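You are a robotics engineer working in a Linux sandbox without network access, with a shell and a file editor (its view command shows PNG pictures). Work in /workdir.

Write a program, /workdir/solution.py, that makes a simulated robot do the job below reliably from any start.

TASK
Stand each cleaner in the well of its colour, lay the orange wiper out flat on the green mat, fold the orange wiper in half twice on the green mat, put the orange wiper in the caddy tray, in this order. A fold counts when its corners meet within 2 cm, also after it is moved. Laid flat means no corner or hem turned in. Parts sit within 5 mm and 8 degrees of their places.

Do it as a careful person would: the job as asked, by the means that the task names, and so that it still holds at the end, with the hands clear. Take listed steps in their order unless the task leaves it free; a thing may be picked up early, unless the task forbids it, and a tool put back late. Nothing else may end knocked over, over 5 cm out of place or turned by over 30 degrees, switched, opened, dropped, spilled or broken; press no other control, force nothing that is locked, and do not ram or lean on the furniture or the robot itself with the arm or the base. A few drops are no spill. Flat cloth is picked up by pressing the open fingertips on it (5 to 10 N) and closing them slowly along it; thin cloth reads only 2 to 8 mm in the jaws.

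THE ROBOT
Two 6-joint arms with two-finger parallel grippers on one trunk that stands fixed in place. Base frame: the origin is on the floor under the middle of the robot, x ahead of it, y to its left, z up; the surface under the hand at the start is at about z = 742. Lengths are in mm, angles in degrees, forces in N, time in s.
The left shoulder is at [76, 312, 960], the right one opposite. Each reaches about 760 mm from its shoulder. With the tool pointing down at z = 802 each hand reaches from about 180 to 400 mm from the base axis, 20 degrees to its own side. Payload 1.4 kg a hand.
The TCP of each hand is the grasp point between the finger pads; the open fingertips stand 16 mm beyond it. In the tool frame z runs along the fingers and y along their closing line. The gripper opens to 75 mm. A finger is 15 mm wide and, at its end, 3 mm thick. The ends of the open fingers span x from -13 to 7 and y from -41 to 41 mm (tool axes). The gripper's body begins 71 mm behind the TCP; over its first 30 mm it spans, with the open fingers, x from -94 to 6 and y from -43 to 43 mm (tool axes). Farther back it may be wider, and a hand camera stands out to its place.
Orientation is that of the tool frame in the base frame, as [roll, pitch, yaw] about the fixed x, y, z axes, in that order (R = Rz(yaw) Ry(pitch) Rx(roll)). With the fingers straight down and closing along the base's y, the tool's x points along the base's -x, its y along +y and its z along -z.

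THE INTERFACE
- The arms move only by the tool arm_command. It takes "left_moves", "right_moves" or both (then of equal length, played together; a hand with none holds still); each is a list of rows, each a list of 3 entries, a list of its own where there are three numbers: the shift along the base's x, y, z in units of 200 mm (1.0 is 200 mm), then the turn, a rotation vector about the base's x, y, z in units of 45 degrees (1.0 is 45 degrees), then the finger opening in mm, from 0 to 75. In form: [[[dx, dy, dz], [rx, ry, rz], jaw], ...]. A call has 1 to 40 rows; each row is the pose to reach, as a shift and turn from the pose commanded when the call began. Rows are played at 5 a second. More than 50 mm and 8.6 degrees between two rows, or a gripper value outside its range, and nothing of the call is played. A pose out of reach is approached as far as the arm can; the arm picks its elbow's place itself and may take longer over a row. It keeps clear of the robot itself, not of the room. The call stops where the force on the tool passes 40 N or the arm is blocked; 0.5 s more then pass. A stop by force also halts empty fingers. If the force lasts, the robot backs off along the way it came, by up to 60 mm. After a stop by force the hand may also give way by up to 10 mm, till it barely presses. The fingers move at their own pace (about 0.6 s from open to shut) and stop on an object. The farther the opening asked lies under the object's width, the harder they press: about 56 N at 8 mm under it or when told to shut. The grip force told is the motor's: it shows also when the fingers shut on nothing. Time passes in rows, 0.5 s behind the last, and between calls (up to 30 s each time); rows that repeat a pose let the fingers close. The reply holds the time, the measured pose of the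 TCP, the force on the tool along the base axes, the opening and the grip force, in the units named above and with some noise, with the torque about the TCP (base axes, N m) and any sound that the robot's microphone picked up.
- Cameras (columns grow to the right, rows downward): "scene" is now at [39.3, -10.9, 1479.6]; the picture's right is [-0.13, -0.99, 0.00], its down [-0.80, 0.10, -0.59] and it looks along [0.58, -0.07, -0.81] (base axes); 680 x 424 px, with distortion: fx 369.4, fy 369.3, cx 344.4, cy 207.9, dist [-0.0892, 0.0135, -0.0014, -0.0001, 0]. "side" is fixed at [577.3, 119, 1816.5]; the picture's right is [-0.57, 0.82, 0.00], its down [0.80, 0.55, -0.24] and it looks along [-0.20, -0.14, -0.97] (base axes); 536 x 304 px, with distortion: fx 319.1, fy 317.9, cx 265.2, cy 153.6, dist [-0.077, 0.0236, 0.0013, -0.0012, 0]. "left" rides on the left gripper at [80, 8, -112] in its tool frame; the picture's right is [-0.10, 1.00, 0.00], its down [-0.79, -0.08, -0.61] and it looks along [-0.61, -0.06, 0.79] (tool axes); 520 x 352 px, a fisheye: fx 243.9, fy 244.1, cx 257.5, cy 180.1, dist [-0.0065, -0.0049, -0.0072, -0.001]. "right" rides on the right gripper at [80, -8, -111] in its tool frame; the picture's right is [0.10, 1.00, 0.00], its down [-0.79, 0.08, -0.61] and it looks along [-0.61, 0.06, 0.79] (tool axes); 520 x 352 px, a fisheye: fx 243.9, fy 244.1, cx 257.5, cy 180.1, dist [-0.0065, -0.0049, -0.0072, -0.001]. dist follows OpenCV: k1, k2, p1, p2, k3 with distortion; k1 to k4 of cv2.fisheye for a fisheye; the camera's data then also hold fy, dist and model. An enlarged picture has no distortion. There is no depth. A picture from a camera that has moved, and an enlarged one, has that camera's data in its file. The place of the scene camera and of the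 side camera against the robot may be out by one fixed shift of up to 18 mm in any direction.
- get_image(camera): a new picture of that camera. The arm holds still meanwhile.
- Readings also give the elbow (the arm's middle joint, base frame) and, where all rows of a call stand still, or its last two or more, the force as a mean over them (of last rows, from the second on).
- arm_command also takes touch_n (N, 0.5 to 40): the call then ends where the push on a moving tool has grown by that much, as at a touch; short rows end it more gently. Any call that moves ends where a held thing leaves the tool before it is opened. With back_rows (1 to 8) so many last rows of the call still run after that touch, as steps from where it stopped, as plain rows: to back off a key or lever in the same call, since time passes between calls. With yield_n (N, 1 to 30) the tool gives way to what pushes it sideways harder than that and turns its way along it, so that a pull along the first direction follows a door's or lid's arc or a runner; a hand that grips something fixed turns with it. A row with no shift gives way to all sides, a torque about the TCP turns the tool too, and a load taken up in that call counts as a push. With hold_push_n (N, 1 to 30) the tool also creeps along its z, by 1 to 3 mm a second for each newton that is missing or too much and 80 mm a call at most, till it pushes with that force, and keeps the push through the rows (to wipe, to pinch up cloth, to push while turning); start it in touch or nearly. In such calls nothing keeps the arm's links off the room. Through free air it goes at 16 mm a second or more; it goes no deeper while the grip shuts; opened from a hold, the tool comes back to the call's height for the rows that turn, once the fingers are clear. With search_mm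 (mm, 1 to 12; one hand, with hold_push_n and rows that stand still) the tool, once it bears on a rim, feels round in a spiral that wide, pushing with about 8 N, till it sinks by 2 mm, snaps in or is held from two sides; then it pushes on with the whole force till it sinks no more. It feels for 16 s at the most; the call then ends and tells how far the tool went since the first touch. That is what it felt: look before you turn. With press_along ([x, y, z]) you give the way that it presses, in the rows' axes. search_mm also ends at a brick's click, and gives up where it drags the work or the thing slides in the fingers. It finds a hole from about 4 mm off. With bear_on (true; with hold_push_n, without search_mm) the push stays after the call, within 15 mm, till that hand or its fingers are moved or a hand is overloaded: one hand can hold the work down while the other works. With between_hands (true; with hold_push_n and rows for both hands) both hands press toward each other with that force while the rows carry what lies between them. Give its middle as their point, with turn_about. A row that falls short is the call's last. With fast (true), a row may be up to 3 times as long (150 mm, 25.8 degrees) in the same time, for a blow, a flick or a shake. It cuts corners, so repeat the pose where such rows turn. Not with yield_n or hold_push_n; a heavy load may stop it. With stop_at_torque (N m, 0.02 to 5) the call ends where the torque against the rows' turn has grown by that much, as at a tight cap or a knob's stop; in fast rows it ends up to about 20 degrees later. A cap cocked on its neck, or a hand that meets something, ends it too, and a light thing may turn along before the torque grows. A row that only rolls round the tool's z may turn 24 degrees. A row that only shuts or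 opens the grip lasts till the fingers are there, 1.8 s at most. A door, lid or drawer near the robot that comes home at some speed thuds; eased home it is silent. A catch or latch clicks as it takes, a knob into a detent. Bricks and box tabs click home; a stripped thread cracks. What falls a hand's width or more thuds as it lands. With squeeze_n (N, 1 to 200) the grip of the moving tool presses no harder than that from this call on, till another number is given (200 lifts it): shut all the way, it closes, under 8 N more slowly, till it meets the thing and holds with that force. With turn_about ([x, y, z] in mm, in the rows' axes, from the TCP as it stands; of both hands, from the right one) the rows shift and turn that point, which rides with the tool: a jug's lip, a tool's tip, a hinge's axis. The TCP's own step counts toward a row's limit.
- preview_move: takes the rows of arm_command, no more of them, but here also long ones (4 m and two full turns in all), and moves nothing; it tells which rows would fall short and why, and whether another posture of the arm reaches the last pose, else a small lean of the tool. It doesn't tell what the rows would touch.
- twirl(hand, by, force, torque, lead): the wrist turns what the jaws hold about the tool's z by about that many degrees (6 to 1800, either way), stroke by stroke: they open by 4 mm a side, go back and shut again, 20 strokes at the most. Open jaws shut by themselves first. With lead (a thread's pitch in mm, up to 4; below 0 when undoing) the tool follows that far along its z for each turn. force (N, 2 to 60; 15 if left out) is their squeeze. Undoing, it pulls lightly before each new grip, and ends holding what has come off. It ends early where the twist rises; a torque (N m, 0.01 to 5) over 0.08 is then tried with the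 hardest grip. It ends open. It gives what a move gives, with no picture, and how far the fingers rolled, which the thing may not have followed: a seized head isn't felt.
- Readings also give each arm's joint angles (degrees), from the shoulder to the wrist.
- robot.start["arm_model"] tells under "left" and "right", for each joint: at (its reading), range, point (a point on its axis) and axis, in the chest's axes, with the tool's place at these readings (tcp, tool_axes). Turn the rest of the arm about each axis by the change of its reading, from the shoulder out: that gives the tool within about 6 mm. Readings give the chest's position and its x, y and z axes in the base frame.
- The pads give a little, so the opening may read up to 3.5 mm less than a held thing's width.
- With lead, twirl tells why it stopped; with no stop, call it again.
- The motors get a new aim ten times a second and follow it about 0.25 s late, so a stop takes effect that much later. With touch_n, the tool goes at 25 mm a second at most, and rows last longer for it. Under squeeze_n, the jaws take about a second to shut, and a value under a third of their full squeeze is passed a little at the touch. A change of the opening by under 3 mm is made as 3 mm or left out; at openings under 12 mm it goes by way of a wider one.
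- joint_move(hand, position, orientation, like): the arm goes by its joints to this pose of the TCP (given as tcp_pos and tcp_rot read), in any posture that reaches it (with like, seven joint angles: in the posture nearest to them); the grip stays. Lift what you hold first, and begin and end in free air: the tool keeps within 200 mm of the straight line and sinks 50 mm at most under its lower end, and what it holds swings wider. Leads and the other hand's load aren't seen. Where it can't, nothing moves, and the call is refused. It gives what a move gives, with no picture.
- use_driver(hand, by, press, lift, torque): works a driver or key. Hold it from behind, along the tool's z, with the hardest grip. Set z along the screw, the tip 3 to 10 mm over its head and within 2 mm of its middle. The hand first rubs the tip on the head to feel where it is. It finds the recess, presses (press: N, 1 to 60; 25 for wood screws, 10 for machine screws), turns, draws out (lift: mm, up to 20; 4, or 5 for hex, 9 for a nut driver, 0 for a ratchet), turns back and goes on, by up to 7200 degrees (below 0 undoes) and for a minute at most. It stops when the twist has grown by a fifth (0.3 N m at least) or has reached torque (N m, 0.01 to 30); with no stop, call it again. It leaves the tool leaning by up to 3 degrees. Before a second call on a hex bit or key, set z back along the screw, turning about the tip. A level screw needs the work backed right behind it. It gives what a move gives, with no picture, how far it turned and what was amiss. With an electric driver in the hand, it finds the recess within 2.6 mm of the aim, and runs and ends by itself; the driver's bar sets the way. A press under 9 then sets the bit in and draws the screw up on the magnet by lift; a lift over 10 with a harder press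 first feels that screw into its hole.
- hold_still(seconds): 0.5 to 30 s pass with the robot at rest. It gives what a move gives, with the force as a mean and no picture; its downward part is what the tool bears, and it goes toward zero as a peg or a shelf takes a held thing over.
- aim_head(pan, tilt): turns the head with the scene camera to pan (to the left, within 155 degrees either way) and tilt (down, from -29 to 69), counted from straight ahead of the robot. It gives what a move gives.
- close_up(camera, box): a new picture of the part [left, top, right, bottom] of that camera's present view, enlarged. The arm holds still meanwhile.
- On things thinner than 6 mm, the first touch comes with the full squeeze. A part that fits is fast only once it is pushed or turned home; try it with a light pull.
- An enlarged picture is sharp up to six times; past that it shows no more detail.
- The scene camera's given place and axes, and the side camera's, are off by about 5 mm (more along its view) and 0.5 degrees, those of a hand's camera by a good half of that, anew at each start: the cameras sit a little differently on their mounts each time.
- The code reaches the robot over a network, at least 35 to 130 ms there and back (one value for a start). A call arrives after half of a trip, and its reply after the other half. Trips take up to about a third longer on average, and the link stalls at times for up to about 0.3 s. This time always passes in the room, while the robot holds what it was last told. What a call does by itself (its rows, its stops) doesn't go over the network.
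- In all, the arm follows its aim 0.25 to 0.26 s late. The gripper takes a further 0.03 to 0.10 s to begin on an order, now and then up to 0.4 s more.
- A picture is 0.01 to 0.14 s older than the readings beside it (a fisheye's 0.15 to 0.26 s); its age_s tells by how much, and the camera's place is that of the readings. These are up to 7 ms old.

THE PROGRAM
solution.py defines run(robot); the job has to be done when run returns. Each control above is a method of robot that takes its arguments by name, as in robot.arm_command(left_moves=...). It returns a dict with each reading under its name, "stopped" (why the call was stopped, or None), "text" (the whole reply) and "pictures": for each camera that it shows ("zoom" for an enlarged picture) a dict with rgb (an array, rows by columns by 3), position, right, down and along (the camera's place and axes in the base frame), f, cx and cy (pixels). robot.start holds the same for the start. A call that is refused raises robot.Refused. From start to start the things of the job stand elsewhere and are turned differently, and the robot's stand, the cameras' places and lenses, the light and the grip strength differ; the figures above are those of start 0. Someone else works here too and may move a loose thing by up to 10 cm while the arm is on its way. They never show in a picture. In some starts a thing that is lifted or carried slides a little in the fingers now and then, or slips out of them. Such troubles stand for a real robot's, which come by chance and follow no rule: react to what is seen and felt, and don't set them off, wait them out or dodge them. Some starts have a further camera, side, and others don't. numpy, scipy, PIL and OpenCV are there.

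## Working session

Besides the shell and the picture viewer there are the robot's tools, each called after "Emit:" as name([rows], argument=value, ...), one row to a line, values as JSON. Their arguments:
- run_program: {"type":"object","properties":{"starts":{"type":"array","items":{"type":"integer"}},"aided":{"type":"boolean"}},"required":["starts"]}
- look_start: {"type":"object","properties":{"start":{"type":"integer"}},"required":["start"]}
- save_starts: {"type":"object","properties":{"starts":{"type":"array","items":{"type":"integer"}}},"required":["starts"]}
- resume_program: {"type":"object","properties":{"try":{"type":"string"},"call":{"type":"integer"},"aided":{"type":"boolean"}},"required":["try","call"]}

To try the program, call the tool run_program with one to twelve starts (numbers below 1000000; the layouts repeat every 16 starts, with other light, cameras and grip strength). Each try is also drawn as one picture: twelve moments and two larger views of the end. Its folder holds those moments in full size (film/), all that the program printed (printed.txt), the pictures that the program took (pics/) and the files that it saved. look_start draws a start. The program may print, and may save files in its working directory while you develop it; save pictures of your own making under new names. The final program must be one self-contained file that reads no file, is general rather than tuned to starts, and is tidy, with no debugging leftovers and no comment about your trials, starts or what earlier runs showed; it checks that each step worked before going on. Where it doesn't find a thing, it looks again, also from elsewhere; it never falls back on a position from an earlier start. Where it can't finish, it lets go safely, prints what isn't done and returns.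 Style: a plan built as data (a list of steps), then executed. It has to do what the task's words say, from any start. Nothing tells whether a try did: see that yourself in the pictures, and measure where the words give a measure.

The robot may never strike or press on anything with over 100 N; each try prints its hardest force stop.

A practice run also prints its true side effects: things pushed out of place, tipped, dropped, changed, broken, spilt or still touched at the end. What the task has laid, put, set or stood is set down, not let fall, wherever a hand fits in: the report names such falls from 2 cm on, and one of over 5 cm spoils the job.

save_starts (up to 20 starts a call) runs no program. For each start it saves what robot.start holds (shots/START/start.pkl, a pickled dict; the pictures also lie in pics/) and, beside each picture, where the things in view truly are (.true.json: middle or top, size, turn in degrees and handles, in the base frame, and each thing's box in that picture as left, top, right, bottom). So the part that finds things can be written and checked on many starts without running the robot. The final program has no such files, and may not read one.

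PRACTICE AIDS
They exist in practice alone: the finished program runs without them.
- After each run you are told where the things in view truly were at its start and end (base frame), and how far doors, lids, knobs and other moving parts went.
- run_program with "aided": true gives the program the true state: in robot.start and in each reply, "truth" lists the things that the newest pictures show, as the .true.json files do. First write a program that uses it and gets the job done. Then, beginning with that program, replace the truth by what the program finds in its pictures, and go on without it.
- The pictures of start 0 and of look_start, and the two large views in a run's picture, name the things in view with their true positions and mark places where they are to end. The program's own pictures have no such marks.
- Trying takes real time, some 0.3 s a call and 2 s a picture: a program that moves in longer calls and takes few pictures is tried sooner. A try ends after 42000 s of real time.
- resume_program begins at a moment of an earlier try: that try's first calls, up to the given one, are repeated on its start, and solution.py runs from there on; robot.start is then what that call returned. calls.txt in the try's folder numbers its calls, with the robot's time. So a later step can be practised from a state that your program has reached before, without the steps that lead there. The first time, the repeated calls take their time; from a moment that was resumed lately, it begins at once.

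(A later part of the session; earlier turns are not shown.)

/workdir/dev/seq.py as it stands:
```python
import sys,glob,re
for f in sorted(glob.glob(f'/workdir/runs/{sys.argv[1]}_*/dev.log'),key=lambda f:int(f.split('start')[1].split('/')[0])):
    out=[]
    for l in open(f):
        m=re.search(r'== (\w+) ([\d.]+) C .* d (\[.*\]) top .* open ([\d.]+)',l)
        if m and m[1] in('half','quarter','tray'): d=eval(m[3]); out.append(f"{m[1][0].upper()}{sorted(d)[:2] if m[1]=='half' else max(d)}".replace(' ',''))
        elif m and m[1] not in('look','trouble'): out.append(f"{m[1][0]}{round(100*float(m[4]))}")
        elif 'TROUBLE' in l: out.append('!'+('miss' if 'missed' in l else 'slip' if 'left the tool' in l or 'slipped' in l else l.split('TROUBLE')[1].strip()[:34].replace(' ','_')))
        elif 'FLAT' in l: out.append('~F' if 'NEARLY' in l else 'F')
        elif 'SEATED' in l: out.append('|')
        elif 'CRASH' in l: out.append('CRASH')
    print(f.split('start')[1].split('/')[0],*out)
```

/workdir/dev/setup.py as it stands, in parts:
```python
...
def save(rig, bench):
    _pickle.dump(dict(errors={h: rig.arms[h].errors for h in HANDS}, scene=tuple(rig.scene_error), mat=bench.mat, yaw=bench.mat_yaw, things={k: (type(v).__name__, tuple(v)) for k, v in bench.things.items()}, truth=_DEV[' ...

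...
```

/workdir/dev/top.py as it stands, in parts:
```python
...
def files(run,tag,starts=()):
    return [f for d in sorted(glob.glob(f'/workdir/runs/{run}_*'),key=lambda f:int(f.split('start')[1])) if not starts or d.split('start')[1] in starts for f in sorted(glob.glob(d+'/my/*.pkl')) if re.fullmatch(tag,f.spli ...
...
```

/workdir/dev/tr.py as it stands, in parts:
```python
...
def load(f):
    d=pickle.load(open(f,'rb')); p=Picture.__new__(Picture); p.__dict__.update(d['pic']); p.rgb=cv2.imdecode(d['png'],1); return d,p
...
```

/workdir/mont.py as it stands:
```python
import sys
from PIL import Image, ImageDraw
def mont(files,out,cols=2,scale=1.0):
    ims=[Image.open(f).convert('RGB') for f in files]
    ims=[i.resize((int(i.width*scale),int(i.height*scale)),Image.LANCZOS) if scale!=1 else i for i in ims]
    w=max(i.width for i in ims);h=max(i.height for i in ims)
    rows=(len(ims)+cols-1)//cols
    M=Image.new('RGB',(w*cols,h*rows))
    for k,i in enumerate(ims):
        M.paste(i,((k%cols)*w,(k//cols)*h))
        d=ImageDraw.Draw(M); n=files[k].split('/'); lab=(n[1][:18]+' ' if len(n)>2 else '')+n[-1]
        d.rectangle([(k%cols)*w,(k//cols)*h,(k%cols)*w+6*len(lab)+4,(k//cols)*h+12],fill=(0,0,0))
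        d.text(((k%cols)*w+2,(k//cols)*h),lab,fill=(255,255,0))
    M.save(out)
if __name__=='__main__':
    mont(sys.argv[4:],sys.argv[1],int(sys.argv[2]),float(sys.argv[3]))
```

```bash
cd /workdir; ls runs/102_start199 | head -150 | tr '\n' ' '; echo; sed -n 1,200p dev/devtools.py
```

```text
calib_left.pkl calib_right.pkl calls.txt dev.log film film.png my pics printed.txt solution.py state.pkl 


# ================================================================ DEV ONLY
import pickle as _pickle, time as _time, os as _os
from PIL import Image as _Image
np.set_printoptions(precision=1, suppress=True, linewidth=200)
_DEV = dict(n=0, rig=None, t0=_time.time(), pics=0)
def LOG(*a):
    rig = _DEV['rig']
    with open('dev.log', 'a') as f:
        print(f"[{_DEV['n']} t{rig.state['t']:.0f}]" if rig else '', *[round(float(x), 1) if isinstance(x, (float, np.floating)) else x for x in a], file=f)
def TRUTH(name):
    return _DEV.setdefault('truth', {}).get(name)
def CLOTH(tag=''):
    t = TRUTH('orange wiper')
    if t: LOG(tag, 'CLOTH', np.array(t['own_corners']).astype(int).tolist(), 'top', t['top_z'], 'open', str(t['lies_open']))
    return t
def HAND(h, tag=''):
    rig = _DEV['rig']; s = rig.state
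    LOG(tag, h, 'tip', rig.tip(h), 'az', heading(-leftward(rig.pose(h).rot[:2, 1])), 'lean', np.degrees(np.arcsin(-rig.pose(h).rot[2, 0])), 'roll', np.degrees(np.arcsin(rig.pose(h).rot[2, 1])), 'F', s[h + '_ft_force'], 'w', s[h + '_width'], s[h + '_gripper_force'])
def SHOT(pic, tag, marks=(), lines=(), extra=None):
    _os.makedirs('my', exist_ok=True); _DEV['pics'] += 1
    name = f"my/{_DEV['pics']:03d}_{tag}"
    im = np.ascontiguousarray(pic.rgb.copy())
    for l in lines:
        cv2.polylines(im, [np.int32(pic.pixels(l).round())], False, (0, 255, 255), 1)
    for m in marks:
        cv2.drawMarker(im, tuple(int(v) for v in pic.pixels(np.asarray(m, float)).round()), (0, 0, 255), cv2.MARKER_CROSS, 9, 1)
    _Image.fromarray(im).save(name + '.jpg', quality=88)
    rig = _DEV['rig']
    _pickle.dump(dict(pic={k: v for k, v in pic.__dict__.items() if k != 'rgb'}, png=cv2.imencode('.png', pic.rgb)[1], truth=dict(_DEV.get('truth', {})), n=_DEV['n'],
                      poses={h: tuple(rig.pose(h)) for h in HANDS}, widths={h: rig.width(h) for h in HANDS}, extra=_plain(extra)), open(name + '.pkl', 'wb'))
def TAG(t): _DEV['tag'] = t
def TC(bench): return np.array(TRUTH('orange wiper')['own_corners']) + vec(bench.mat - TRUTH('green mat')['top'][:2], 0)
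def DIST(tag, bench):
    t = TRUTH('orange wiper')
    if not t: return
    c = TC(bench); LOG(tag, 'C', c.round().astype(int).tolist(), 'd', [int(length(c[i] - c[j])) for i, j in ((0, 1), (1, 2), (2, 3), (3, 0), (0, 2), (1, 3))], 'top', t['top_z'], 'open', str(t['lies_open']))
def SEEN(w, picture, shape):
    tag = _DEV.pop('tag', 'look')
    SHOT(picture, tag, marks=TC(w.bench) if TRUTH('orange wiper') else [], extra=dict(border=shape.points, mat=w.bench.mat, yaw=w.bench.mat_yaw))
    DIST(f'== {tag} {shape.share:.3f}', w.bench)
def PEEK(w, tag, hand): SHOT(w.rig.look(hand), tag); DIST(tag, w.bench); HAND(hand)
def ARCH(w, tag, a, u):
    SHOT(w.rig.look('right'), tag, extra=dict(a=a, u=u)); HAND('right', tag)
    if TRUTH('orange wiper'): LOG('   rel', ((TC(w.bench) - w.rig.tip('right')) @ np.array([vec(u, 0), vec(leftward(u), 0), UP]).T).round().astype(int).tolist(), 'top', _DEV['top'])
def FLAPS(w, a, u):
    if TRUTH('orange wiper'): _DEV['top'] = (TC(w.bench)[:, :2] - a) @ leftward(u) > 0; LOG('flaps', (TC(w.bench)[:, :2] - a) @ leftward(u))
def EDGE(): return 3 + 3 * (START % 2)
def LIMIT(w):
    if w.rig.state['t'] > _DEV.get('limit', 1e9): raise RuntimeError('time limit')
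def _plain(x):
    if isinstance(x, dict): return {k: _plain(v) for k, v in x.items()}
    if isinstance(x, (list, tuple)): return [_plain(v) for v in x]
    if isinstance(x, Picture): return _plain(x.__dict__)
    return x
def KEEP(name, data): _pickle.dump(_plain(data), open(name + '.pkl', 'wb'))
START = int(_os.getcwd().split('start')[-1].split('_')[0]) if 'start' in _os.getcwd() else 0
_call = Rig.call
def _devcall(self, control, **k):
    _DEV['rig'] = self
    for t in self.state.get('truth', []): _DEV.setdefault('truth', {})[t['name']] = t
    r = _call(self, control, **k); _DEV['n'] += 1
    for t in r.get('truth', []): _DEV.setdefault('truth', {})[t['name']] = t
    if r.get('stopped'): LOG('  stop:', r['stopped'][:150])
    known = ('t:', 'left_', 'right_', 'left joints allow', 'right joints allow', 'chest', 'head pan', 'taken', 'stopped', 'stops so far')
    odd = [l for l in r['text'].split('\n') if l and not l.startswith(known) and 'it has an f' not in l]
    if odd: LOG('  text:', ' | '.join(odd)[:300])
    return r
Rig.call = _devcall
def MARK(spots):
    import glob
    f = sorted(glob.glob('my/*.pkl'))[-1]; d = _pickle.load(open(f, 'rb')); d['extra']['spots'] = [np.array(s) for s in spots]; _pickle.dump(d, open(f, 'wb'))
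def ERR(bench, cleaner, rod):
    t = TRUTH(cleaner.name); m = TRUTH('green mat')
    if not (t and m and rod): return ''
    return f"err {rod.top + rod.axis * cleaner.height / 2 - t['centre'] - vec(bench.mat - m['top'][:2], 0)} tilt {t['tilt']}"
def DEPTH(): return 44
def JAWS(w, tag):
    DIST(tag, w.bench); LOG('   tips', [w.rig.tip(h) for h in HANDS], [w.rig.width(h) for h in HANDS])
    if _DEV.get('jaws'): SHOT(w.rig.look_at('right', w.rig.tip('right') + 80 * np.vstack([np.eye(3), -np.eye(3)])), 'j' + tag)
def ALONG(shape=None):
    if shape: _DEV['along'] = 48 if START % 2 and shape.share > .8 else 32
    return _DEV['along']
_play = Rig.play
def _devplay(self, tracks, jaws=None, **options):
    bench = _DEV.get('bench')
    if bench:
        for h, track in tracks.items():
            c = min((self.arms[h].clearance(q, gripper_points(self.jaw[h]), [t]), k, tip_of(q).round().tolist()) for q in map(self.arms[h].true, track[::-2]) for k, t in bench.things.items() if 'shoulder' not in k)
            if c[0] < 14: LOG('  near', h, *c)
    return _play(self, tracks, jaws, **options)
Rig.play = _devplay
def CORNERS(w, place, u):
    if TRUTH('orange wiper'): return ((TC(w.bench) - at_height(place, MAT_Z)) @ np.array([vec(u, 0), vec(leftward(u), 0), UP]).T).round().astype(int).tolist()
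def JAWS(w, tag):
    if _DEV.get('jaws'): SHOT(w.rig.look('right'), 'j' + tag); DIST(tag, w.bench); LOG('   tips', [w.rig.tip(h) for h in HANDS], [w.rig.width(h) for h in HANDS])
def SPLAY(): return 8 * (START % 2)
def CURTAIN(w, tag):
    if w.shares[-1] < .5: return
    t = np.array([w.rig.tip(h) for h in HANDS]); m = t.mean(0)
    SHOT(w.rig.look_at('scene', [m + [dx, dy, 0] for dx in (-60, 60) for dy in (-170, 170)] + [at_height(m + [-90 if tag == 'near' else -300, 0, 0], 742)]), 'c' + tag); DIST(tag, w.bench)
    LOG('   dirs', [np.degrees(np.arcsin(w.rig.pose(h).rot[:2, 2])).round() for h in HANDS], [round(azimuth_of(w.rig.pose(h))) for h in HANDS], t.round().tolist())
def BEGIN(step):
    n = step.action.__name__
    if _DEV['rig'] and _DEV['rig'].state['t'] > _DEV.get('limit', 1e9) and n == 'spread': raise Trouble('time limit')
    if n == 'fold_once': LOG('FLAT')
    _DEV['after'] = dict(fold_once='half', fold_again='quarter').get(n)
def SEEN(w, picture, shape):
    tag = _DEV.pop('tag', 'look')
    if _DEV.get('after') and (tag == 'swung' or _DEV['after'] == 'half'): TAG(_DEV.pop('after'))
    SHOT(picture, tag, marks=TC(w.bench) if TRUTH('orange wiper') else [], extra=dict(border=shape.points, mat=w.bench.mat, yaw=w.bench.mat_yaw, held=list(w.last_held)))
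    DIST(f'== {tag} {shape.share:.3f}', w.bench)
    if tag in ('half', 'quarter'):
        q = shape.quad(0)
        for k in ((0, 3) if tag == 'half' else (3,)): SHOT(w.rig.look_at('scene', at_height(q[k] + 45 * toward(np.arange(4) * 90), 745)), tag + f'_zoom{k}', extra=dict(q=q, mat=w.bench.mat))
CFG = dict(depth=22, opening=36, roll=6)
def VIEW(w, tag, place=None): SHOT(w.rig.look_at('scene', at_height((vec(350, w.bench.mat[1]) if place is None else place + [-20, -50]) + (200 if place is None else 150) * toward(np.arange(4) * 90), 760)), tag, marks=TC(w.bench)); DIST(tag, w.bench)
CFG = dict(depth=68, roll=5, last=46, mouth=45, off=62, opening=36)
def ZOOM(w, tag, hand, place): SHOT(w.rig.look_at(hand, [at_height(place + 55 * toward(a), z) for a in range(0, 360, 90) for z in (742, 765)]), tag, extra=dict(place=place, mat=w.bench.mat)); DIST(tag, w.bench)
CFG.update(mouth=26, side=16, lifts=2)
CFG.update(side=5, roll=8, push=24, more=14, lift=14)
CFG.update(side=9, roll=10, push=24, gap=5, opening=24, off=16)
CFG.update(side=7, roll=5.5, push=16, gap=5, opening=42, off=16)
CFG.update(side=7, roll=8.5, push=17, gap=5, opening=31, off=14)
CFG.update(side=7, roll=7.5, push=19, gap=5, opening=31, off=14, rub=8, rows=[[(10, 5, 30), (12, 8, 30), (13, 9, 24)], [(13, 9, 17), (13, 10, 11), (13, 10, 6), (13, 10, 0), (13, 10, 0)]])
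CFG.update(side=2, back=22, twist=55, roll=10, push=24, gap=5, opening=24, off=14, rub=4, rows=[[(6, 5, 30), (7, 10, 30), (9, 11, 24)], [(10, 11, 17), (10, 12, 11), (10, 12, 6), (10, 12, 0), (10, 12, 0)]])
CFG.update(side=6, back=19, rub=5, rows=[[(6, 5, 30), (7, 10, 30), (9, 11, 24), (10, 11, 18), (10, 12, 13), (10, 12, 8), (10, 12, 0), (10, 12, 0)]])
CFG.update(under=11, troll=15, crows=[[(12, 3, 30), (13, 4, 24), (13, 5, 18), (13, 6, 13), (13, 7, 0), (13, 7, 0)]])
CFG.update(twist=45, side=7, back=19, rub=5, rows=[[(5, 5, 30), (6, 10, 30), (7, 11, 24), (8, 11, 18), (8, 12, 13), (8, 12, 0), (8, 12, 0), (8, 12, 0)]])
CFG.update(long=4)
CFG.update(limit=750)
CFG.update(a=5, b=52, s=14, shut=8)
CFG.update(A=15, s=16)
CFG.update(A=20, s=10, uroll=45, ud=11, out=[(12, 22, 45), (35, 38, 45), (70, 22, 45)])
CFG.update(rise=(2, 3, 4, 6, 8, 9, 9, 9, 9))
CFG.update(along=(20, 46, 58)[START % 3], wide=60, long=9)
CFG.update(along=22, wide=50, ahead=18, low=8, back=[(0, 28), (-30, 48), (-60, 44), (-88, 12)], forth=[(-70, 32), (-45, 46), (-15, 40), (8, 18)])
def SIDEON(w, tag):
    if not _DEV.get('sideon'): return
    for h in HANDS:
        t = w.rig.tip(h); SHOT(w.rig.look_at(OTHER[h], [[t[0] + dx, t[1], z] for dx in (-60, 60) for z in (735, 790)]), h[0] + tag)
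    LOG(tag, [(w.rig.tip(h).round().tolist(), w.rig.width(h), (min(TC(w.bench), key=lambda c: length(c - w.rig.tip(h))) - at_height(w.rig.tip(h), 743)).round().tolist()) for h in HANDS])
def SIDEON(w, tag):
    if not _DEV.get('sideon'): return
    for h in HANDS[1:]:
        t = w.rig.tip(h); SHOT(w.rig.look_at(h, [[t[0] + dx - 25 * (tag == 'gone') + 20 * (tag == 'back'), t[1] + 12 * SIDE[h], z] for dx in (-48, 48) for z in (742, 765)]), h[0] + tag)
    LOG(tag, [(w.rig.tip(h).round().tolist(), w.rig.width(h), (min(TC(w.bench), key=lambda c: length(c - w.rig.tip(h))) - at_height(w.rig.tip(h), 743)).round().tolist()) for h in HANDS])
CFG.update(slant=18, back=[(16, 28), (46, 48, 10), (76, 42, 22), (100, 8, 32)], forth=[(84, 32, 20), (60, 44, 10), (30, 38, 8), (6, 18, 8)])

CFG.update(low=11, forth=[(84, 32, 20), (60, 44, 10), (30, 38, 8), (-4, 16, 8)], wide=49, limit=700)
CFG.update(long=6, limit=800)
import builtins as _b
def print(*a, **k):
    if 'file' in k or not str(a[0]).startswith('Trouble'): _b.print(*a, **k)
CFG.update(limit=900)
CFG.update(limit=1700)
```

```bash
cd /workdir; ls runs/102_start199/my/*.jpg | sed 's/.*my\///' | tr '\n' ' ' | cut -c1-1500; echo; python mont.py v/m.png 4 0.62 $(ls runs/102_start199/my/*.jpg | grep -E "cnear|clow|_lay" | sed -n '4,23p')
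```

```text
001_survey.jpg 002_survey.jpg 003_before.jpg 004_rings.jpg 005_foot.jpg 006_foot.jpg 007_foot.jpg 008_survey.jpg 009_before.jpg 010_rings.jpg 011_foot.jpg 012_foot.jpg 013_foot.jpg 014_survey.jpg 015_before.jpg 016_rings.jpg 017_foot.jpg 018_foot.jpg 019_foot.jpg 020_survey.jpg 021_before.jpg 022_rings.jpg 023_foot.jpg 024_foot.jpg 025_foot.jpg 026_survey.jpg 027_look.jpg 028_drag.jpg 029_lay.jpg 030_lay.jpg 031_lay.jpg 032_cnear.jpg 033_clow.jpg 034_lay.jpg 035_cnear.jpg 036_clow.jpg 037_lay.jpg 038_cnear.jpg 039_clow.jpg 040_lay.jpg 041_cnear.jpg 042_clow.jpg 043_lay.jpg 044_cnear.jpg 045_clow.jpg 046_lay.jpg 047_cnear.jpg 048_clow.jpg 049_lay.jpg 050_cnear.jpg 051_clow.jpg 052_lay.jpg 053_cnear.jpg 054_clow.jpg 055_lay.jpg 056_look.jpg 057_survey.jpg 058_look.jpg 059_cnear.jpg 060_clow.jpg 061_lay.jpg 062_cnear.jpg 063_clow.jpg 064_lay.jpg 065_stroked.jpg 066_stroke.jpg 067_cnear.jpg 068_clow.jpg 069_lay.jpg 070_stroked.jpg 071_stroke.jpg 072_cnear.jpg 073_clow.jpg 074_lay.jpg 075_cnear.jpg 076_clow.jpg 077_lay.jpg 078_cnear.jpg 079_clow.jpg 080_lay.jpg 081_cnear.jpg 082_clow.jpg 083_lay.jpg 084_cnear.jpg 085_clow.jpg 086_lay.jpg 087_stroked.jpg 088_stroke.jpg 089_cnear.jpg 090_clow.jpg 091_lay.jpg 092_look.jpg 093_survey.jpg 094_look.jpg 095_cnear.jpg 096_clow.jpg 097_lay.jpg 098_cnear.jpg 099_clow.jpg 100_lay.jpg 101_cnear.jpg 102_clow.jpg 103_lay.jpg 104_cnear.jpg 105_clow.jpg 106_lay.jpg 107_cnear.jpg 108_clow.jpg 109_lay.jpg 110_cnear.jpg 111_clow.jpg 112_lay.jpg 113_
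```

View /workdir/v/m.png

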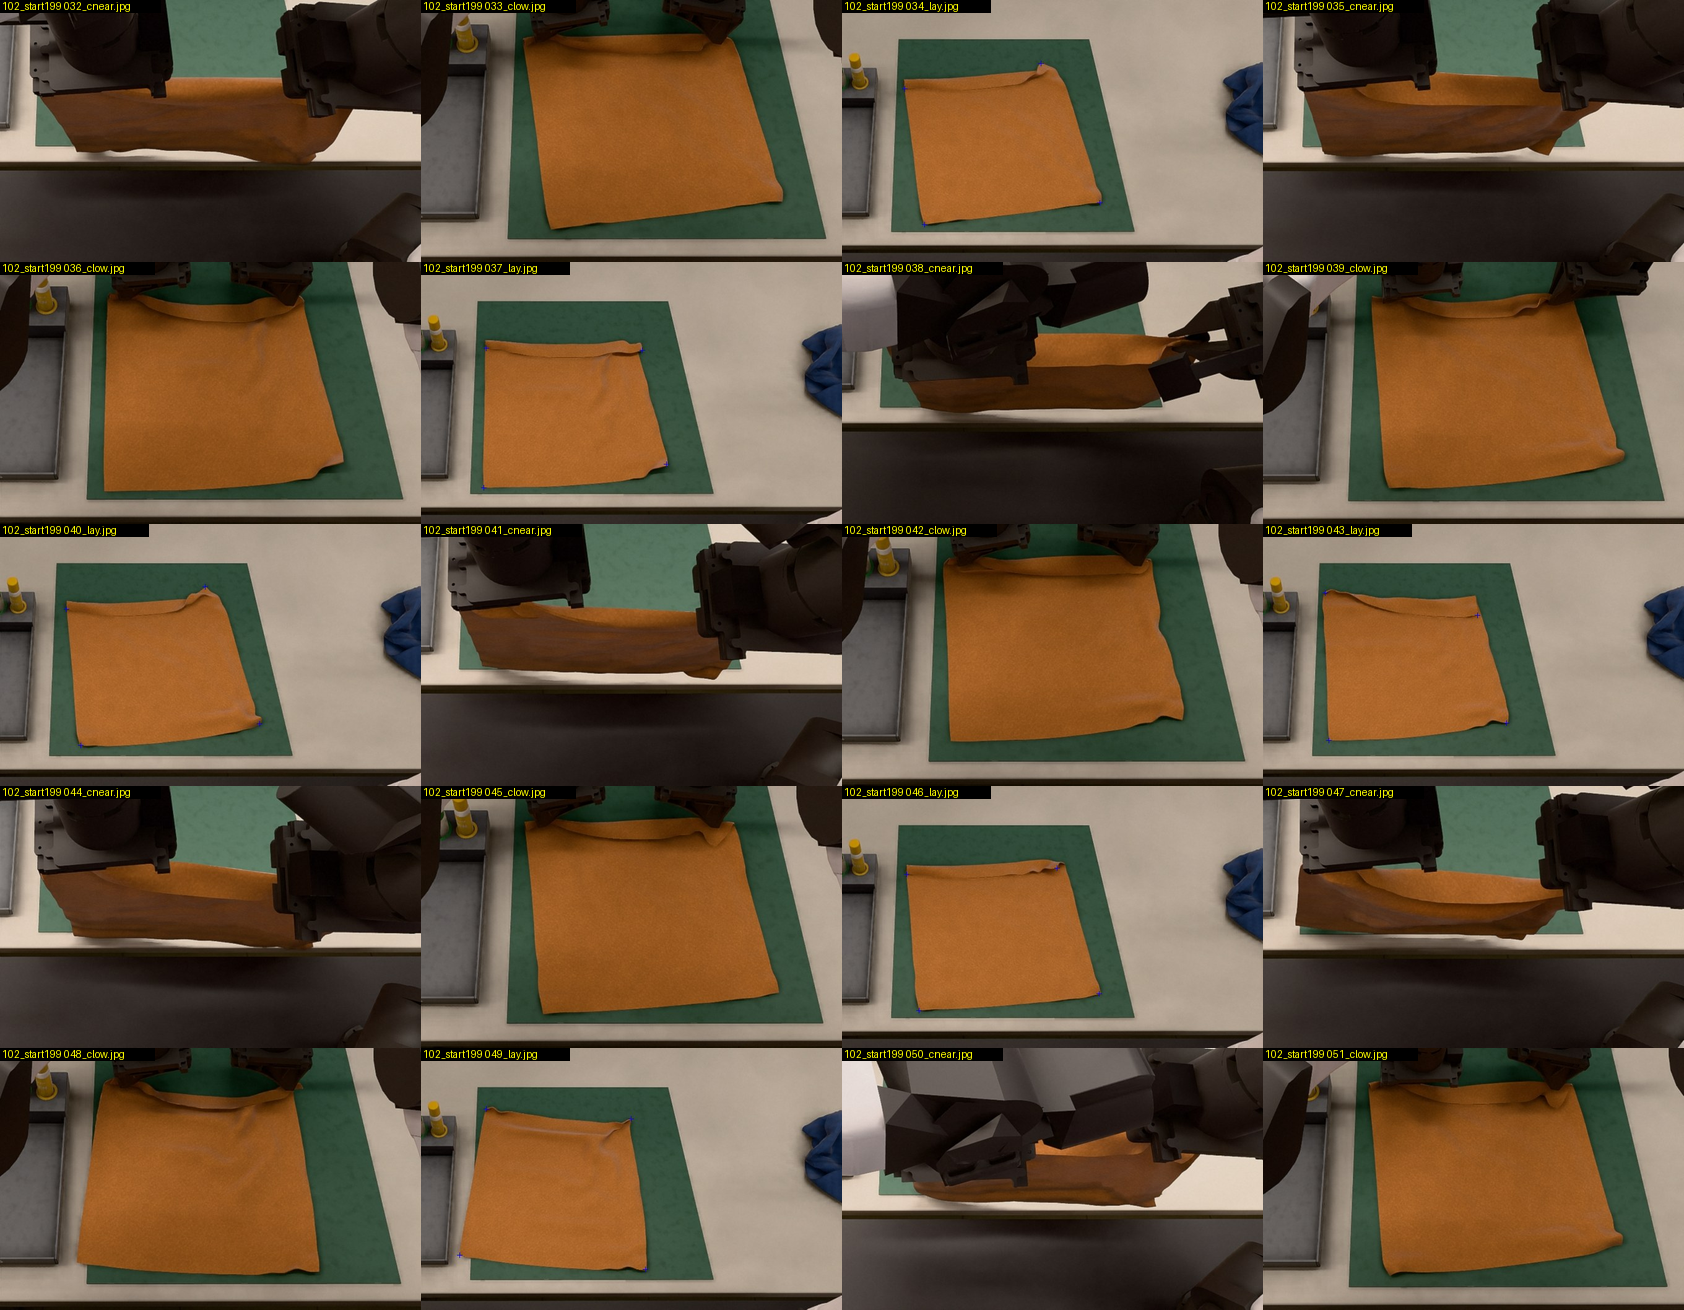

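```bash
cd /workdir; grep -E "NIP|== lay|REGRIP|^\[[0-9 t]*\] low" runs/102_start199/dev.log | sed -E "s/ d \[.*top/ top/; s/np.float64//g" | cut -c1-170 | sed -n '10,62p'; echo; grep -E " down | shut " runs/102_start199/dev.log | cut -c1-170 | sed -n '19,34p'
```

```text
[238 t426] == lay 0.892 C [[526, -226, 774], [524, 30, 755], [236, 31, 743], [291, -236, 772]] top 774.0 open 0.88
[248 t447] NIP [2.9, 2.2]
[256 t465] low C [[269, -282, 743], [235, 1, 743], [490, 37, 751], [499, -219, 786]] top 786.0 open 0.85
[260 t472] REGRIP 2.2
[267 t488] == lay 0.895 C [[269, -282, 743], [235, 1, 743], [484, 38, 747], [544, -224, 743]] top 760.0 open 0.91
[276 t508] NIP [2.5, 2.2]
[282 t519] low C [[491, -242, 768], [498, 30, 761], [233, 32, 743], [262, -254, 767]] top 777.0 open 0.87
[286 t531] REGRIP 0.0
[291 t543] == lay 0.865 C [[484, -255, 749], [491, 33, 745], [233, 32, 743], [262, -254, 767]] top 767.0 open 0.88
[301 t563] NIP [8.6, 2.2]
[307 t574] low C [[274, -286, 743], [240, 4, 743], [499, 25, 757], [492, -235, 771]] top 785.0 open 0.87
[311 t582] REGRIP 2.2
[318 t600] == lay 0.890 C [[274, -286, 743], [240, 4, 743], [491, 30, 749], [543, -235, 746]] top 758.0 open 0.89
[327 t620] NIP [2.9, 2.2]
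[335 t638] low C [[492, -248, 759], [492, 35, 763], [248, 27, 743], [274, -259, 745]] top 777.0 open 0.82
[339 t651] REGRIP 1.8
[346 t667] == lay 0.878 C [[479, -243, 745], [522, 39, 757], [248, 27, 743], [274, -259, 746]] top 760.0 open 0.87
[355 t686] NIP [2.2, 2.2]
[362 t699] low C [[261, -280, 743], [235, 9, 743], [488, 34, 756], [467, -230, 748]] top 776.0 open 0.87
[366 t707] REGRIP 0.0
[371 t718] == lay 0.893 C [[261, -280, 743], [235, 9, 743], [485, 34, 748], [483, -238, 771]] top 771.0 open 0.9
[378 t737] NIP [2.2, 2.5]
[384 t748] low C [[489, -242, 766], [496, 29, 769], [250, 66, 741], [236, -227, 751]] top 782.0 open 0.85
[388 t761] REGRIP 0.0
[393 t773] == lay 0.938 C [[519, -239, 755], [537, 33, 760], [263, 71, 741], [237, -221, 750]] top 761.0 open 0.93
[401 t791] NIP [2.2, 2.2]
[407 t802] low C [[276, -282, 743], [237, 4, 743], [490, 30, 756], [470, -230, 744]] top 773.0 open 0.85
[411 t810] REGRIP 0.0
[417 t822] == lay 0.969 C [[274, -281, 743], [240, 9, 743], [523, 35, 757], [551, -245, 743]] top 758.0 open 0.97
[427 t842] NIP [2.2, 2.5]
[434 t856] low C [[494, -238, 779], [499, 37, 766], [247, 43, 743], [251, -250, 750]] top 791.0 open 0.88
[438 t873] REGRIP 2.2
[445 t889] == lay 0.895 C [[512, -249, 747], [500, 39, 745], [247, 43, 743], [251, -250, 750]] top 759.0 open 0.9
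[456 t909] NIP [3.6, 2.2]
[462 t921] low C [[270, -285, 743], [236, 9, 743], [488, 27, 754], [477, -236, 757]] top 775.0 open 0.87
[466 t928] REGRIP 0.0
[471 t940] == lay 0.898 C [[270, -285, 743], [236, 9, 743], [487, 32, 749], [514, -237, 770]] top 770.0 open 0.9
[479 t959] NIP [2.2, 2.5]
[485 t970] low C [[491, -243, 769], [496, 30, 767], [248, 49, 743], [247, -239, 743]] top 782.0 open 0.87
[489 t982] REGRIP 1.8
[496 t999] == lay 0.889 C [[502, -250, 749], [504, 38, 746], [248, 49, 743], [248, -239, 743]] top 759.0 open 0.89
[516 t1034] NIP [2.9, 2.2]
[522 t1045] low C [[287, -275, 743], [233, 11, 743], [498, 32, 762], [493, -240, 768]] top 779.0 open 0.86
[526 t1053] REGRIP 1.8
[533 t1069] == lay 0.881 C [[287, -275, 743], [233, 11, 743], [483, 35, 747], [528, -240, 760]] top 760.0 open 0.89
[556 t1108] NIP [1.8, 2.5]
[562 t1119] low C [[480, -239, 749], [497, 29, 753], [235, 32, 743], [253, -262, 747]] top 770.0 open 0.87
[566 t1131] REGRIP 0.0
[571 t1142] == lay 0.948 C [[485, -245, 745], [509, 26, 758], [235, 32, 743], [253, -262, 747]] top 758.0 open 0.95
[578 t1160] NIP [3.2, 2.9]
[584 t1171] low C [[272, -272, 743], [237, 16, 743], [493, 28, 753], [493, -241, 773]] top 784.0 open 0.87
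[588 t1183] REGRIP 0.0
[593 t1195] == lay 0.890 C [[273, -272, 743], [237, 16, 743], [493, 32, 751], [507, -245, 764]] top 764.0 open 0.89

[274 t504] down [ 281.  -259.6  744. ] right tip [ 281.8 -260.1  749.6] az 98.2 lean 0.0 roll -2.7 F [1.2, 2.9, 10.5] w 51.8 0.1
[274 t504] down [250.6 -17.6 744. ] left tip [250.6 -16.9 746.6] az -81.6 lean 10.0 roll 3.1 F [0.0, 0.5, 11.2] w 51.8 0.1
[275 t507] shut right tip [ 292.3 -260.6  746.6] az 97.8 lean -0.5 roll 0.2 F [-4.0, 0.1, 7.3] w 2.5 50.5
[275 t507] shut left tip [266.7 -13.7 745.4] az -80.8 lean 9.9 roll 0.8 F [-2.5, 0.1, 9.6] w 2.2 51.0
[299 t559] down [ 275.5 -237.3  744. ] right tip [ 275.6 -236.3  744.7] az -73.0 lean 0.2 roll 3.0 F [1.8, -2.3, 12.9] w 51.8 0.0
[299 t559] down [246.9   9.7 744. ] left tip [247.6  10.7 743. ] az -90.3 lean 0.1 roll 3.3 F [-2.0, 1.0, 8.8] w 52.2 0.0
[300 t562] shut right tip [ 291.7 -231.5  744.2] az -72.6 lean -0.1 roll 1.4 F [-2.6, -1.6, 6.6] w 8.6 33.0
[300 t562] shut left tip [256.3  12.4 745.4] az -88.8 lean 0.2 roll -0.7 F [-6.5, -0.8, 10.7] w 4.7 10.9
[325 t616] down [ 279.4 -262.5  744. ] right tip [ 280.  -262.8  748.4] az 103.4 lean -0.3 roll -2.8 F [0.6, 2.6, 8.6] w 51.8 0.0
[325 t616] down [252.7 -18.1 744. ] left tip [251.  -17.5 746.4] az -91.9 lean 10.0 roll 2.8 F [-1.4, 1.8, 10.7] w 52.2 0.1
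[326 t619] shut right tip [ 295.4 -260.4  745.5] az 103.1 lean -0.1 roll -1.0 F [-4.5, 1.2, 13.2] w 2.9 51.0
[326 t619] shut left tip [269.2 -17.6 745.5] az -90.9 lean 10.3 roll 1.1 F [-3.9, 1.5, 9.0] w 2.2 50.9
[353 t681] down [ 292. -237.  744.] right tip [ 291.7 -237.9  745.9] az 106.0 lean -0.5 roll -2.5 F [0.6, 2.4, 12.4] w 52.2 0.0
[353 t681] down [260.6   4.  744. ] left tip [261.7   4.5 745.9] az -88.0 lean 10.0 roll 2.9 F [0.5, -1.0, 10.9] w 52.2 0.0
[354 t684] shut right tip [ 302.6 -237.5  744.6] az 105.5 lean -0.7 roll 0.5 F [-5.0, -0.5, 9.9] w 2.2 51.1
[354 t684] shut left tip [277.9   5.6 745.5] az -87.9 lean 10.0 roll 0.7 F [-5.7, 1.9, 9.6] w 5.4 9.0
```

```bash
cd /workdir; cat > dev/crop.py <<'E'
import sys, pickle, numpy as np, cv2
from PIL import Image
# crop.py cols x0 y0 x1 y1 scale files.pkl
cols = int(sys.argv[1]); x0, y0, x1, y1 = map(int, sys.argv[2:6]); s = float(sys.argv[6]); ims = []
for f in sys.argv[7:]:
    d = pickle.load(open(f, 'rb')); im = cv2.imdecode(d['png'], 1)[y0:y1, x0:x1]
    im = cv2.resize(im, None, fx=s, fy=s, interpolation=cv2.INTER_CUBIC)
    im = np.uint8(255 * (im / 255.) ** 0.75)
    cv2.putText(im, f.split('/')[-1][:-4], (2, 12), 0, 0.45, (255, 255, 0)); ims.append(im)
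while len(ims) % cols: ims.append(ims[0] * 0)
Image.fromarray(np.vstack([np.hstack(ims[k:k + cols]) for k in range(0, len(ims), cols)])).save('/workdir/v/m.png')
E
python dev/crop.py 2 80 0 560 170 1.7 runs/102_start199/my/0{33,34,36,37,39,40,45,46}_*.pkl
```

```text
(no output)
```

View /workdir/v/m.png

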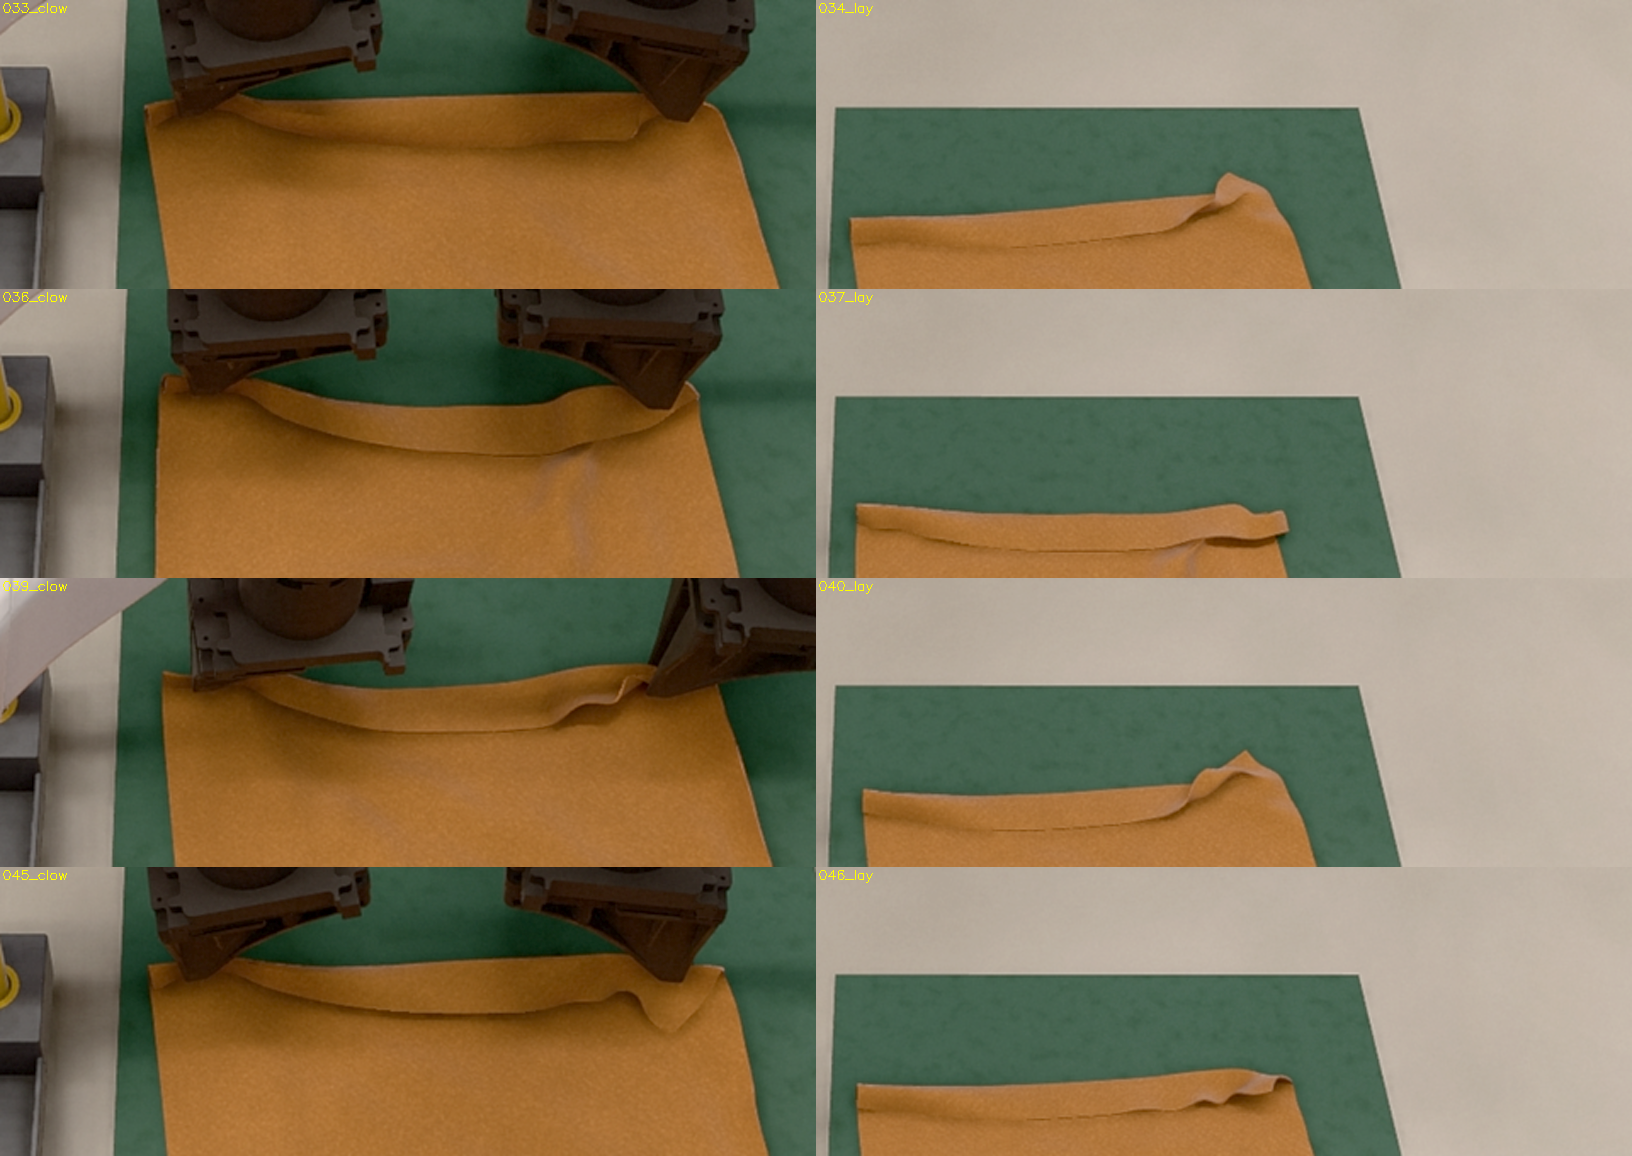

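```bash
cd /workdir; grep -E "quarter\?" runs/102_start*/dev.log | sed 's/runs.102_start//; s/.dev.log//' | cut -c1-140; grep -E "short" runs/102_start*/dev.log | sed 's/runs.102_start//; s/.dev.log//' | cut -c1-100 | tr '\n' ';'; echo; cd dev; for r in 099 100; do python seq.py $r | sed -E 's/( ![a-z_:]+)\1+/\1*/g' | cut -c1-220; done
```

```text
196:[477 t939] quarter? [146.6 148.2 148.3 154.1] [5.8 1.  1.6 4.1] [6.1 9.8]
197:[318 t572] quarter? [137.6 148.9 152.8 144.3] [0.3 0.9 3.7 6.2] [1.1 6.2]
197:[320 t574] quarter? [137.5 148.9 152.9 144.2] [0.5 0.9 3.7 6.2] [1.2 6.2]
197:[797 t1637] quarter? [146.8 148.5 144.1 150.5] [5.5 1.3 1.8 0.7] [6.7 5.4]
198:[306 t554] quarter? [149.6 147.9 146.9 138.5] [14.6  4.3  0.7  2.9] [5.8 1.3]
200:[248 t436] quarter? [154.3 155.8 149.3 137. ] [7.7 3.  4.3 1.3] [5.4 0.9]
200:[250 t438] quarter? [154.4 155.8 149.2 137.1] [7.9 2.  4.7 1.4] [5.5 0.9]
200:[485 t981] quarter? [152.5 152.9 156.2 129.9] [6.9 2.2 6.4 0.4] [ 4.5 -5.3]
200:[487 t983] quarter? [152.3 152.9 156.3 130. ] [7.  1.9 7.2 0.7] [ 4.5 -5.4]
202:[571 t1088] quarter? [146.5 147.9 147.7 149.6] [4.3 1.9 1.9 4.4] [7.4 6.5]
203:[280 t483] quarter? [151.7 150.3 155.6 150.6] [6.1 2.3 2.6 7.6] [ 3.2 11.3]
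204:[409 t762] quarter? [144.9 149.1 146.9 148. ] [3.4 1.7 3.1 2.1] [4.6 5.7]
205:[249 t406] quarter? [151.8 151.5 144.7 150.8] [8.7 1.2 3.1 0.6] [9.3 4.4]
206:[320 t562] quarter? [147.7 149.5 147.7 148.4] [5.4 1.3 3.6 4.3] [5.9 8.3]
207:[416 t721] quarter? [146.6 148.6 150.5 150.4] [3.1 1.6 3.3 3.4] [5.  5.2]
196:[469 t930] short 25.5 long -36.0;197:[308 t562] short 23.9 long -43.3;197:[361 t680]   text: right hand out of reach, approached as far as the arm can: row 17 (row 17: jo;197:[362 t681]   text: right hand out of reach, approached as far as the arm can: row 2 (row 2: join;197:[789 t1629] short 24.7 long -41.7;198:[188 t279]   text: right hand out of reach, approached as far as the arm can: row 17 (row 17: jo;198:[189 t280]   text: right hand out of reach, approached as far as the arm can: row 2 (row 2: join;198:[216 t351]   text: right hand out of reach, approached as far as the arm can: row 12 (row 12: jo;198:[299 t546] short 33.2 long -42.3;200:[168 t269]   text: right hand out of reach, approached as far as the arm can: row 9 (row 9: join;200:[241 t428] short 23.1 long -41.0;200:[478 t972] short 25.6 long -43.3;202:[563 t1080] short 33.3 long -43.3;203:[270 t472] short 22.7 long -36.7;204:[402 t754] short 19.3 long -29.4;205:[242 t398] short 26.0 long -45.7;206:[312 t553] short 18.6 long -34.0;207:[214 t311]   text: right hand out of reach, approached as far as the arm can: row 17 (row 17: jo;207:[215 t312]   text: right hand out of reach, approached as far as the arm can: row 2 (row 2: join;207:[407 t712] short 27.4 long -41.5;
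172 d24 d39 !miss l38 l70 l97 F H[8,9] s28 Q20 T24
173 d36 l78 l98 s98 l98 F H[4,6] s29 Q14 T12
174 d31 d49 l97 s96 l98 !a_hand_has_met_something:_stopped_ F H[13,26] l85 l96 F H[5,13] s28 Q14 T13
175 d33 l55 l74 l97 F H[5,7] s29 Q13 T10
176 d29 d44 l78 l97 s97 l98 l100 s99 F H[3,17] s29 Q19 l31 d33 d42 l41 d26 d35 l48 l62 l80 CRASH
177 d42 d47 l73 l98 s97 s97 l98 s97 l99 s99 F H[7,10] s28 Q19 T13
178 d39 l68 l98 l96 s97 l97 F H[2,11] s28 Q21 l42 l63 l67 l75 l95 l97 s96 F H[35,40] s29 Q50 !time_limit
179 d33 l66 l92 s93 l92 s91 l97 s97 F H[9,9] s28 Q17 T14
180 d28 d33 l60 l58 l81 l94 s95 l97 l97 s97 F H[5,9] s29 Q15 T11 T11 d25 d32 d50 l75 !miss l97 CRASH
181 d31 d48 l53 l85 l98 F H[2,10] s28 Q10 T8
182 d42 l40 l48 l53 !slip l99 l99 F H[4,12] s29 Q12 T8
183 d45 l71 l97 l87 l96 s96 l89 l97 F H[4,36] s30 Q35 d40 l47 l41 !a_move_ended_early:_the_left_hand_* d26 CRASH
184 | d35 l61 l88 s88 l83 l98 F H[2,3] s28 Q17 d26 !miss d20 d56 l82 l97 F !miss l97 l98 s99 l85 l96 s95 l94 CRASH
185 | d29 l45 l78 l97 F !miss l94 l98 F H[6,8] s28 Q23 T21
186 | d49 l63 l89 s89 l90 !miss l98 s98 l98 F !miss l95 s95 l91 !miss l97 F !miss l96 l99 s98 F H[12,18] l53 CRASH
187 | d39 !a_move_ended_early:_the_left_hand_ l44 l81 l96 l98 s99 F H[3,8] s27 Q17 T12
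188 | d28 d33 l57 l42 l46 l43 l78 l96 s96 l98 s98 F H[4,6] s28 Q8 T8
189 | d46 l62 l88 l99 s99 l90 l98 s98 F H[9,15] s28 Q17 T10
190 !the_alcohol_bottle_does_not_go_int | d30 l57 l65 l70 l54 l79 l96 s97 l98 s98 F H[8,17] l85 l97 s97 l98 s98 F !miss l98 l97 F !miss !time_limit
191 | d27 d33 l85 l98 s97 F H[3,17] s29 Q9 T11
192 | d29 l33 l42 l75 l69 l85 l98 s98 l94 l98 s98 F H[6,6] l84 l98 F H[28,35] l47 l49 l66 CRASH
193 | d25 d44 l63 l98 l98 s98 l99 F H[4,6] s29 Q10 T9
194 !the_swab_tube_has_been_moved*
195 | d30 l67 l84 l86 l83 l83 l78 !slip l33 d43 l58 l96 s96 F !miss l96 l93 s94 l96 CRASH
```

```bash
cd /workdir; grep -vE "^\[[0-9 t]*\] (trouble|  near)" runs/102_start201/dev.log | cut -c1-170 | sed -n '14,60p'; ls runs/102_start201/my/*.jpg | head -40 | sed 's/.*my\///' | tr '\n' ' '
```

```text
[37 t42] survey yellow [668.7 164.3 850. ] None err [-0.  -0.3  0. ] tilt 0
[37 t42] order yellow l c15 lean34 az-30/-30 | green l c25 lean22 az-30/-90 | blue l c14 lean22 az20/-90 | red l c17 lean34 az-50/-70 |
[41 t52]   before [-1.2  1.7 -3. ] 97.3
[47 t58]   at grip [674.3 162.1 802.4] left tip [674.7 162.2 802.7] az -30.2 lean 34.1 roll 0.1 F [-1.7, 0.4, -0.9] w 38.1 0.0
[48 t60]   gripped left tip [675.3 162.9 803.5] az -30.0 lean 34.2 roll 0.3 F [-0.5, -1.0, 0.2] w 18.9 48.2
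[52 t66]   rings [-1.3  3.8  1.7] err [-6.   6.4 -5.2] tilt 1
[54 t68]      fit [ 2.2 -2.5 -2.9] [-2.  -0.  -8.9] -0.1 72.3
[54 t68]    foot [-0.3  3.7 20.1] 
[56 t69]      fit [-1.7 -1.6  1.3] [ -2.6   0.8 -10.6] -0.1 80.7
[56 t69]    foot [3.  0.3 9.2] 
[58 t71]      fit [-1.3  0.8  1.4] [ -2.2   1.1 -11.3] 0.2 90.2
[58 t71]    foot [ 2.2 -1.1  4.4] 
[59 t72]    FOOT [ 2.2 -1.3  4.2]
[60 t74]    lower 0.4 [-4.1, 2.8, 5.1]
[61 t74]      fit [-0.6  0.2 -0.3] [-6.4  0.8 -7.1] 0.0 83.5
[61 t74]    foot [ 6.3 -4.   0.1] resting
[63 t75]      fit [0.2 1.5 2.2] [-0.  -0.2 -0.2] 0.4 73.6
[63 t75]    foot [-2.3  0.8  3.4] 
[65 t76]      fit [ 0.2 -0.8 -0.6] [ 0.  -0.1 -0. ] 0.2 74.4
[65 t76]    foot [-2.2  0.9  8.5] 
[67 t78]      fit [-0.5  0.9 -0.4] [ 0.1  0.1 -0. ] 0.2 71.9
[67 t78]    foot [-1.2  0.3  6.3] 
[68 t79]    FOOT [ 0.3 -0.2  3.2]
[69 t81]    lower 17.1 [-0.1, -0.4, 0.6]
[70 t83]    lower 19.9 [-0.2, 1.0, 6.7]
[71 t85]    lower 0.4 [-1.7, 1.0, 5.9]
[71 t85]    END [  1.9  -0.7 -34.2] attempts 2
[75 t91] survey red [626.3  89.5 865. ] None err [ 0.6 -0.1  0.5] tilt 0
[75 t91] survey blue [556.8  60.6 840. ] None err [ 0.1 -0.1  0. ] tilt 0
[75 t91] survey green [575.6 173.3 830. ] None err [-0.1 -0.3 -0. ] tilt 0
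[76 t91]   closer yellow 97.4
[76 t91] survey yellow [475.8  62.3 854. ] None err [ 0.1  1.7 -1. ] tilt 0
[76 t91] order green l c25 lean22 az-30/-90 | blue l c14 lean22 az20/-90 | red l c17 lean34 az-50/-70 |
[80 t99]   before [-2.2  3.7  0.1] 98.9
[84 t103]   at grip [577.9 174.4 790.6] left tip [578.6 174.  790.1] az -29.7 lean 22.1 roll -0.0 F [-0.2, 0.5, -1.9] w 48.1 0.1
[85 t106]   gripped left tip [577.5 174.1 790.4] az -29.7 lean 22.2 roll -0.0 F [4.7, -0.6, -0.4] w 28.9 53.7
[89 t112]   rings [-2.2  1.4  2.4] err [-0.6  3.2  0.9] tilt 1
[91 t113]      fit [ 0.5 -0.1 -2.7] [ 0.9  0.8 -3.2] 0.5 98.9
[91 t113]    foot [ 1.5  0.5 17.8] 
[93 t115]      fit [-1.2  0.1  0.9] [ 0.6  0.5 -3.5] 0.4 100.0
[93 t115]    foot [0.5 0.4 6.1] 
[95 t116]      fit [ 0.5 -0.5  0.5] [ 0.4  0.6 -2.9] 0.4 100.0
[95 t116]    foot [-0.3  0.2  4. ] 
[96 t117]    FOOT [0.1 0.5 2.8]
[97 t119]    lower 8.5 [0.6, -0.9, 1.1]
[98 t121]    lower 14.5 [-2.9, 1.7, 0.7]
[99 t123]    lower 10.8 [-1.9, 1.3, 4.3]
001_survey.jpg 002_survey.jpg 003_before.jpg 004_rings.jpg 005_foot.jpg 006_foot.jpg 007_foot.jpg 008_foot.jpg 009_foot.jpg 010_foot.jpg 011_foot.jpg 012_survey.jpg 013_before.jpg 014_rings.jpg 015_foot.jpg 016_foot.jpg 017_foot.jpg 018_survey.jpg 019_before.jpg 020_rings.jpg 021_foot.jpg 022_foot.jpg 023_foot.jpg 024_foot.jpg 025_foot.jpg 026_foot.jpg 027_foot.jpg 028_survey.jpg 029_before.jpg 030_trouble.jpg 031_survey.jpg 032_survey.jpg 033_trouble.jpg 034_survey.jpg 035_survey.jpg 036_trouble.jpg 037_survey.jpg 038_survey.jpg 039_trouble.jpg 040_survey.jpg 
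```

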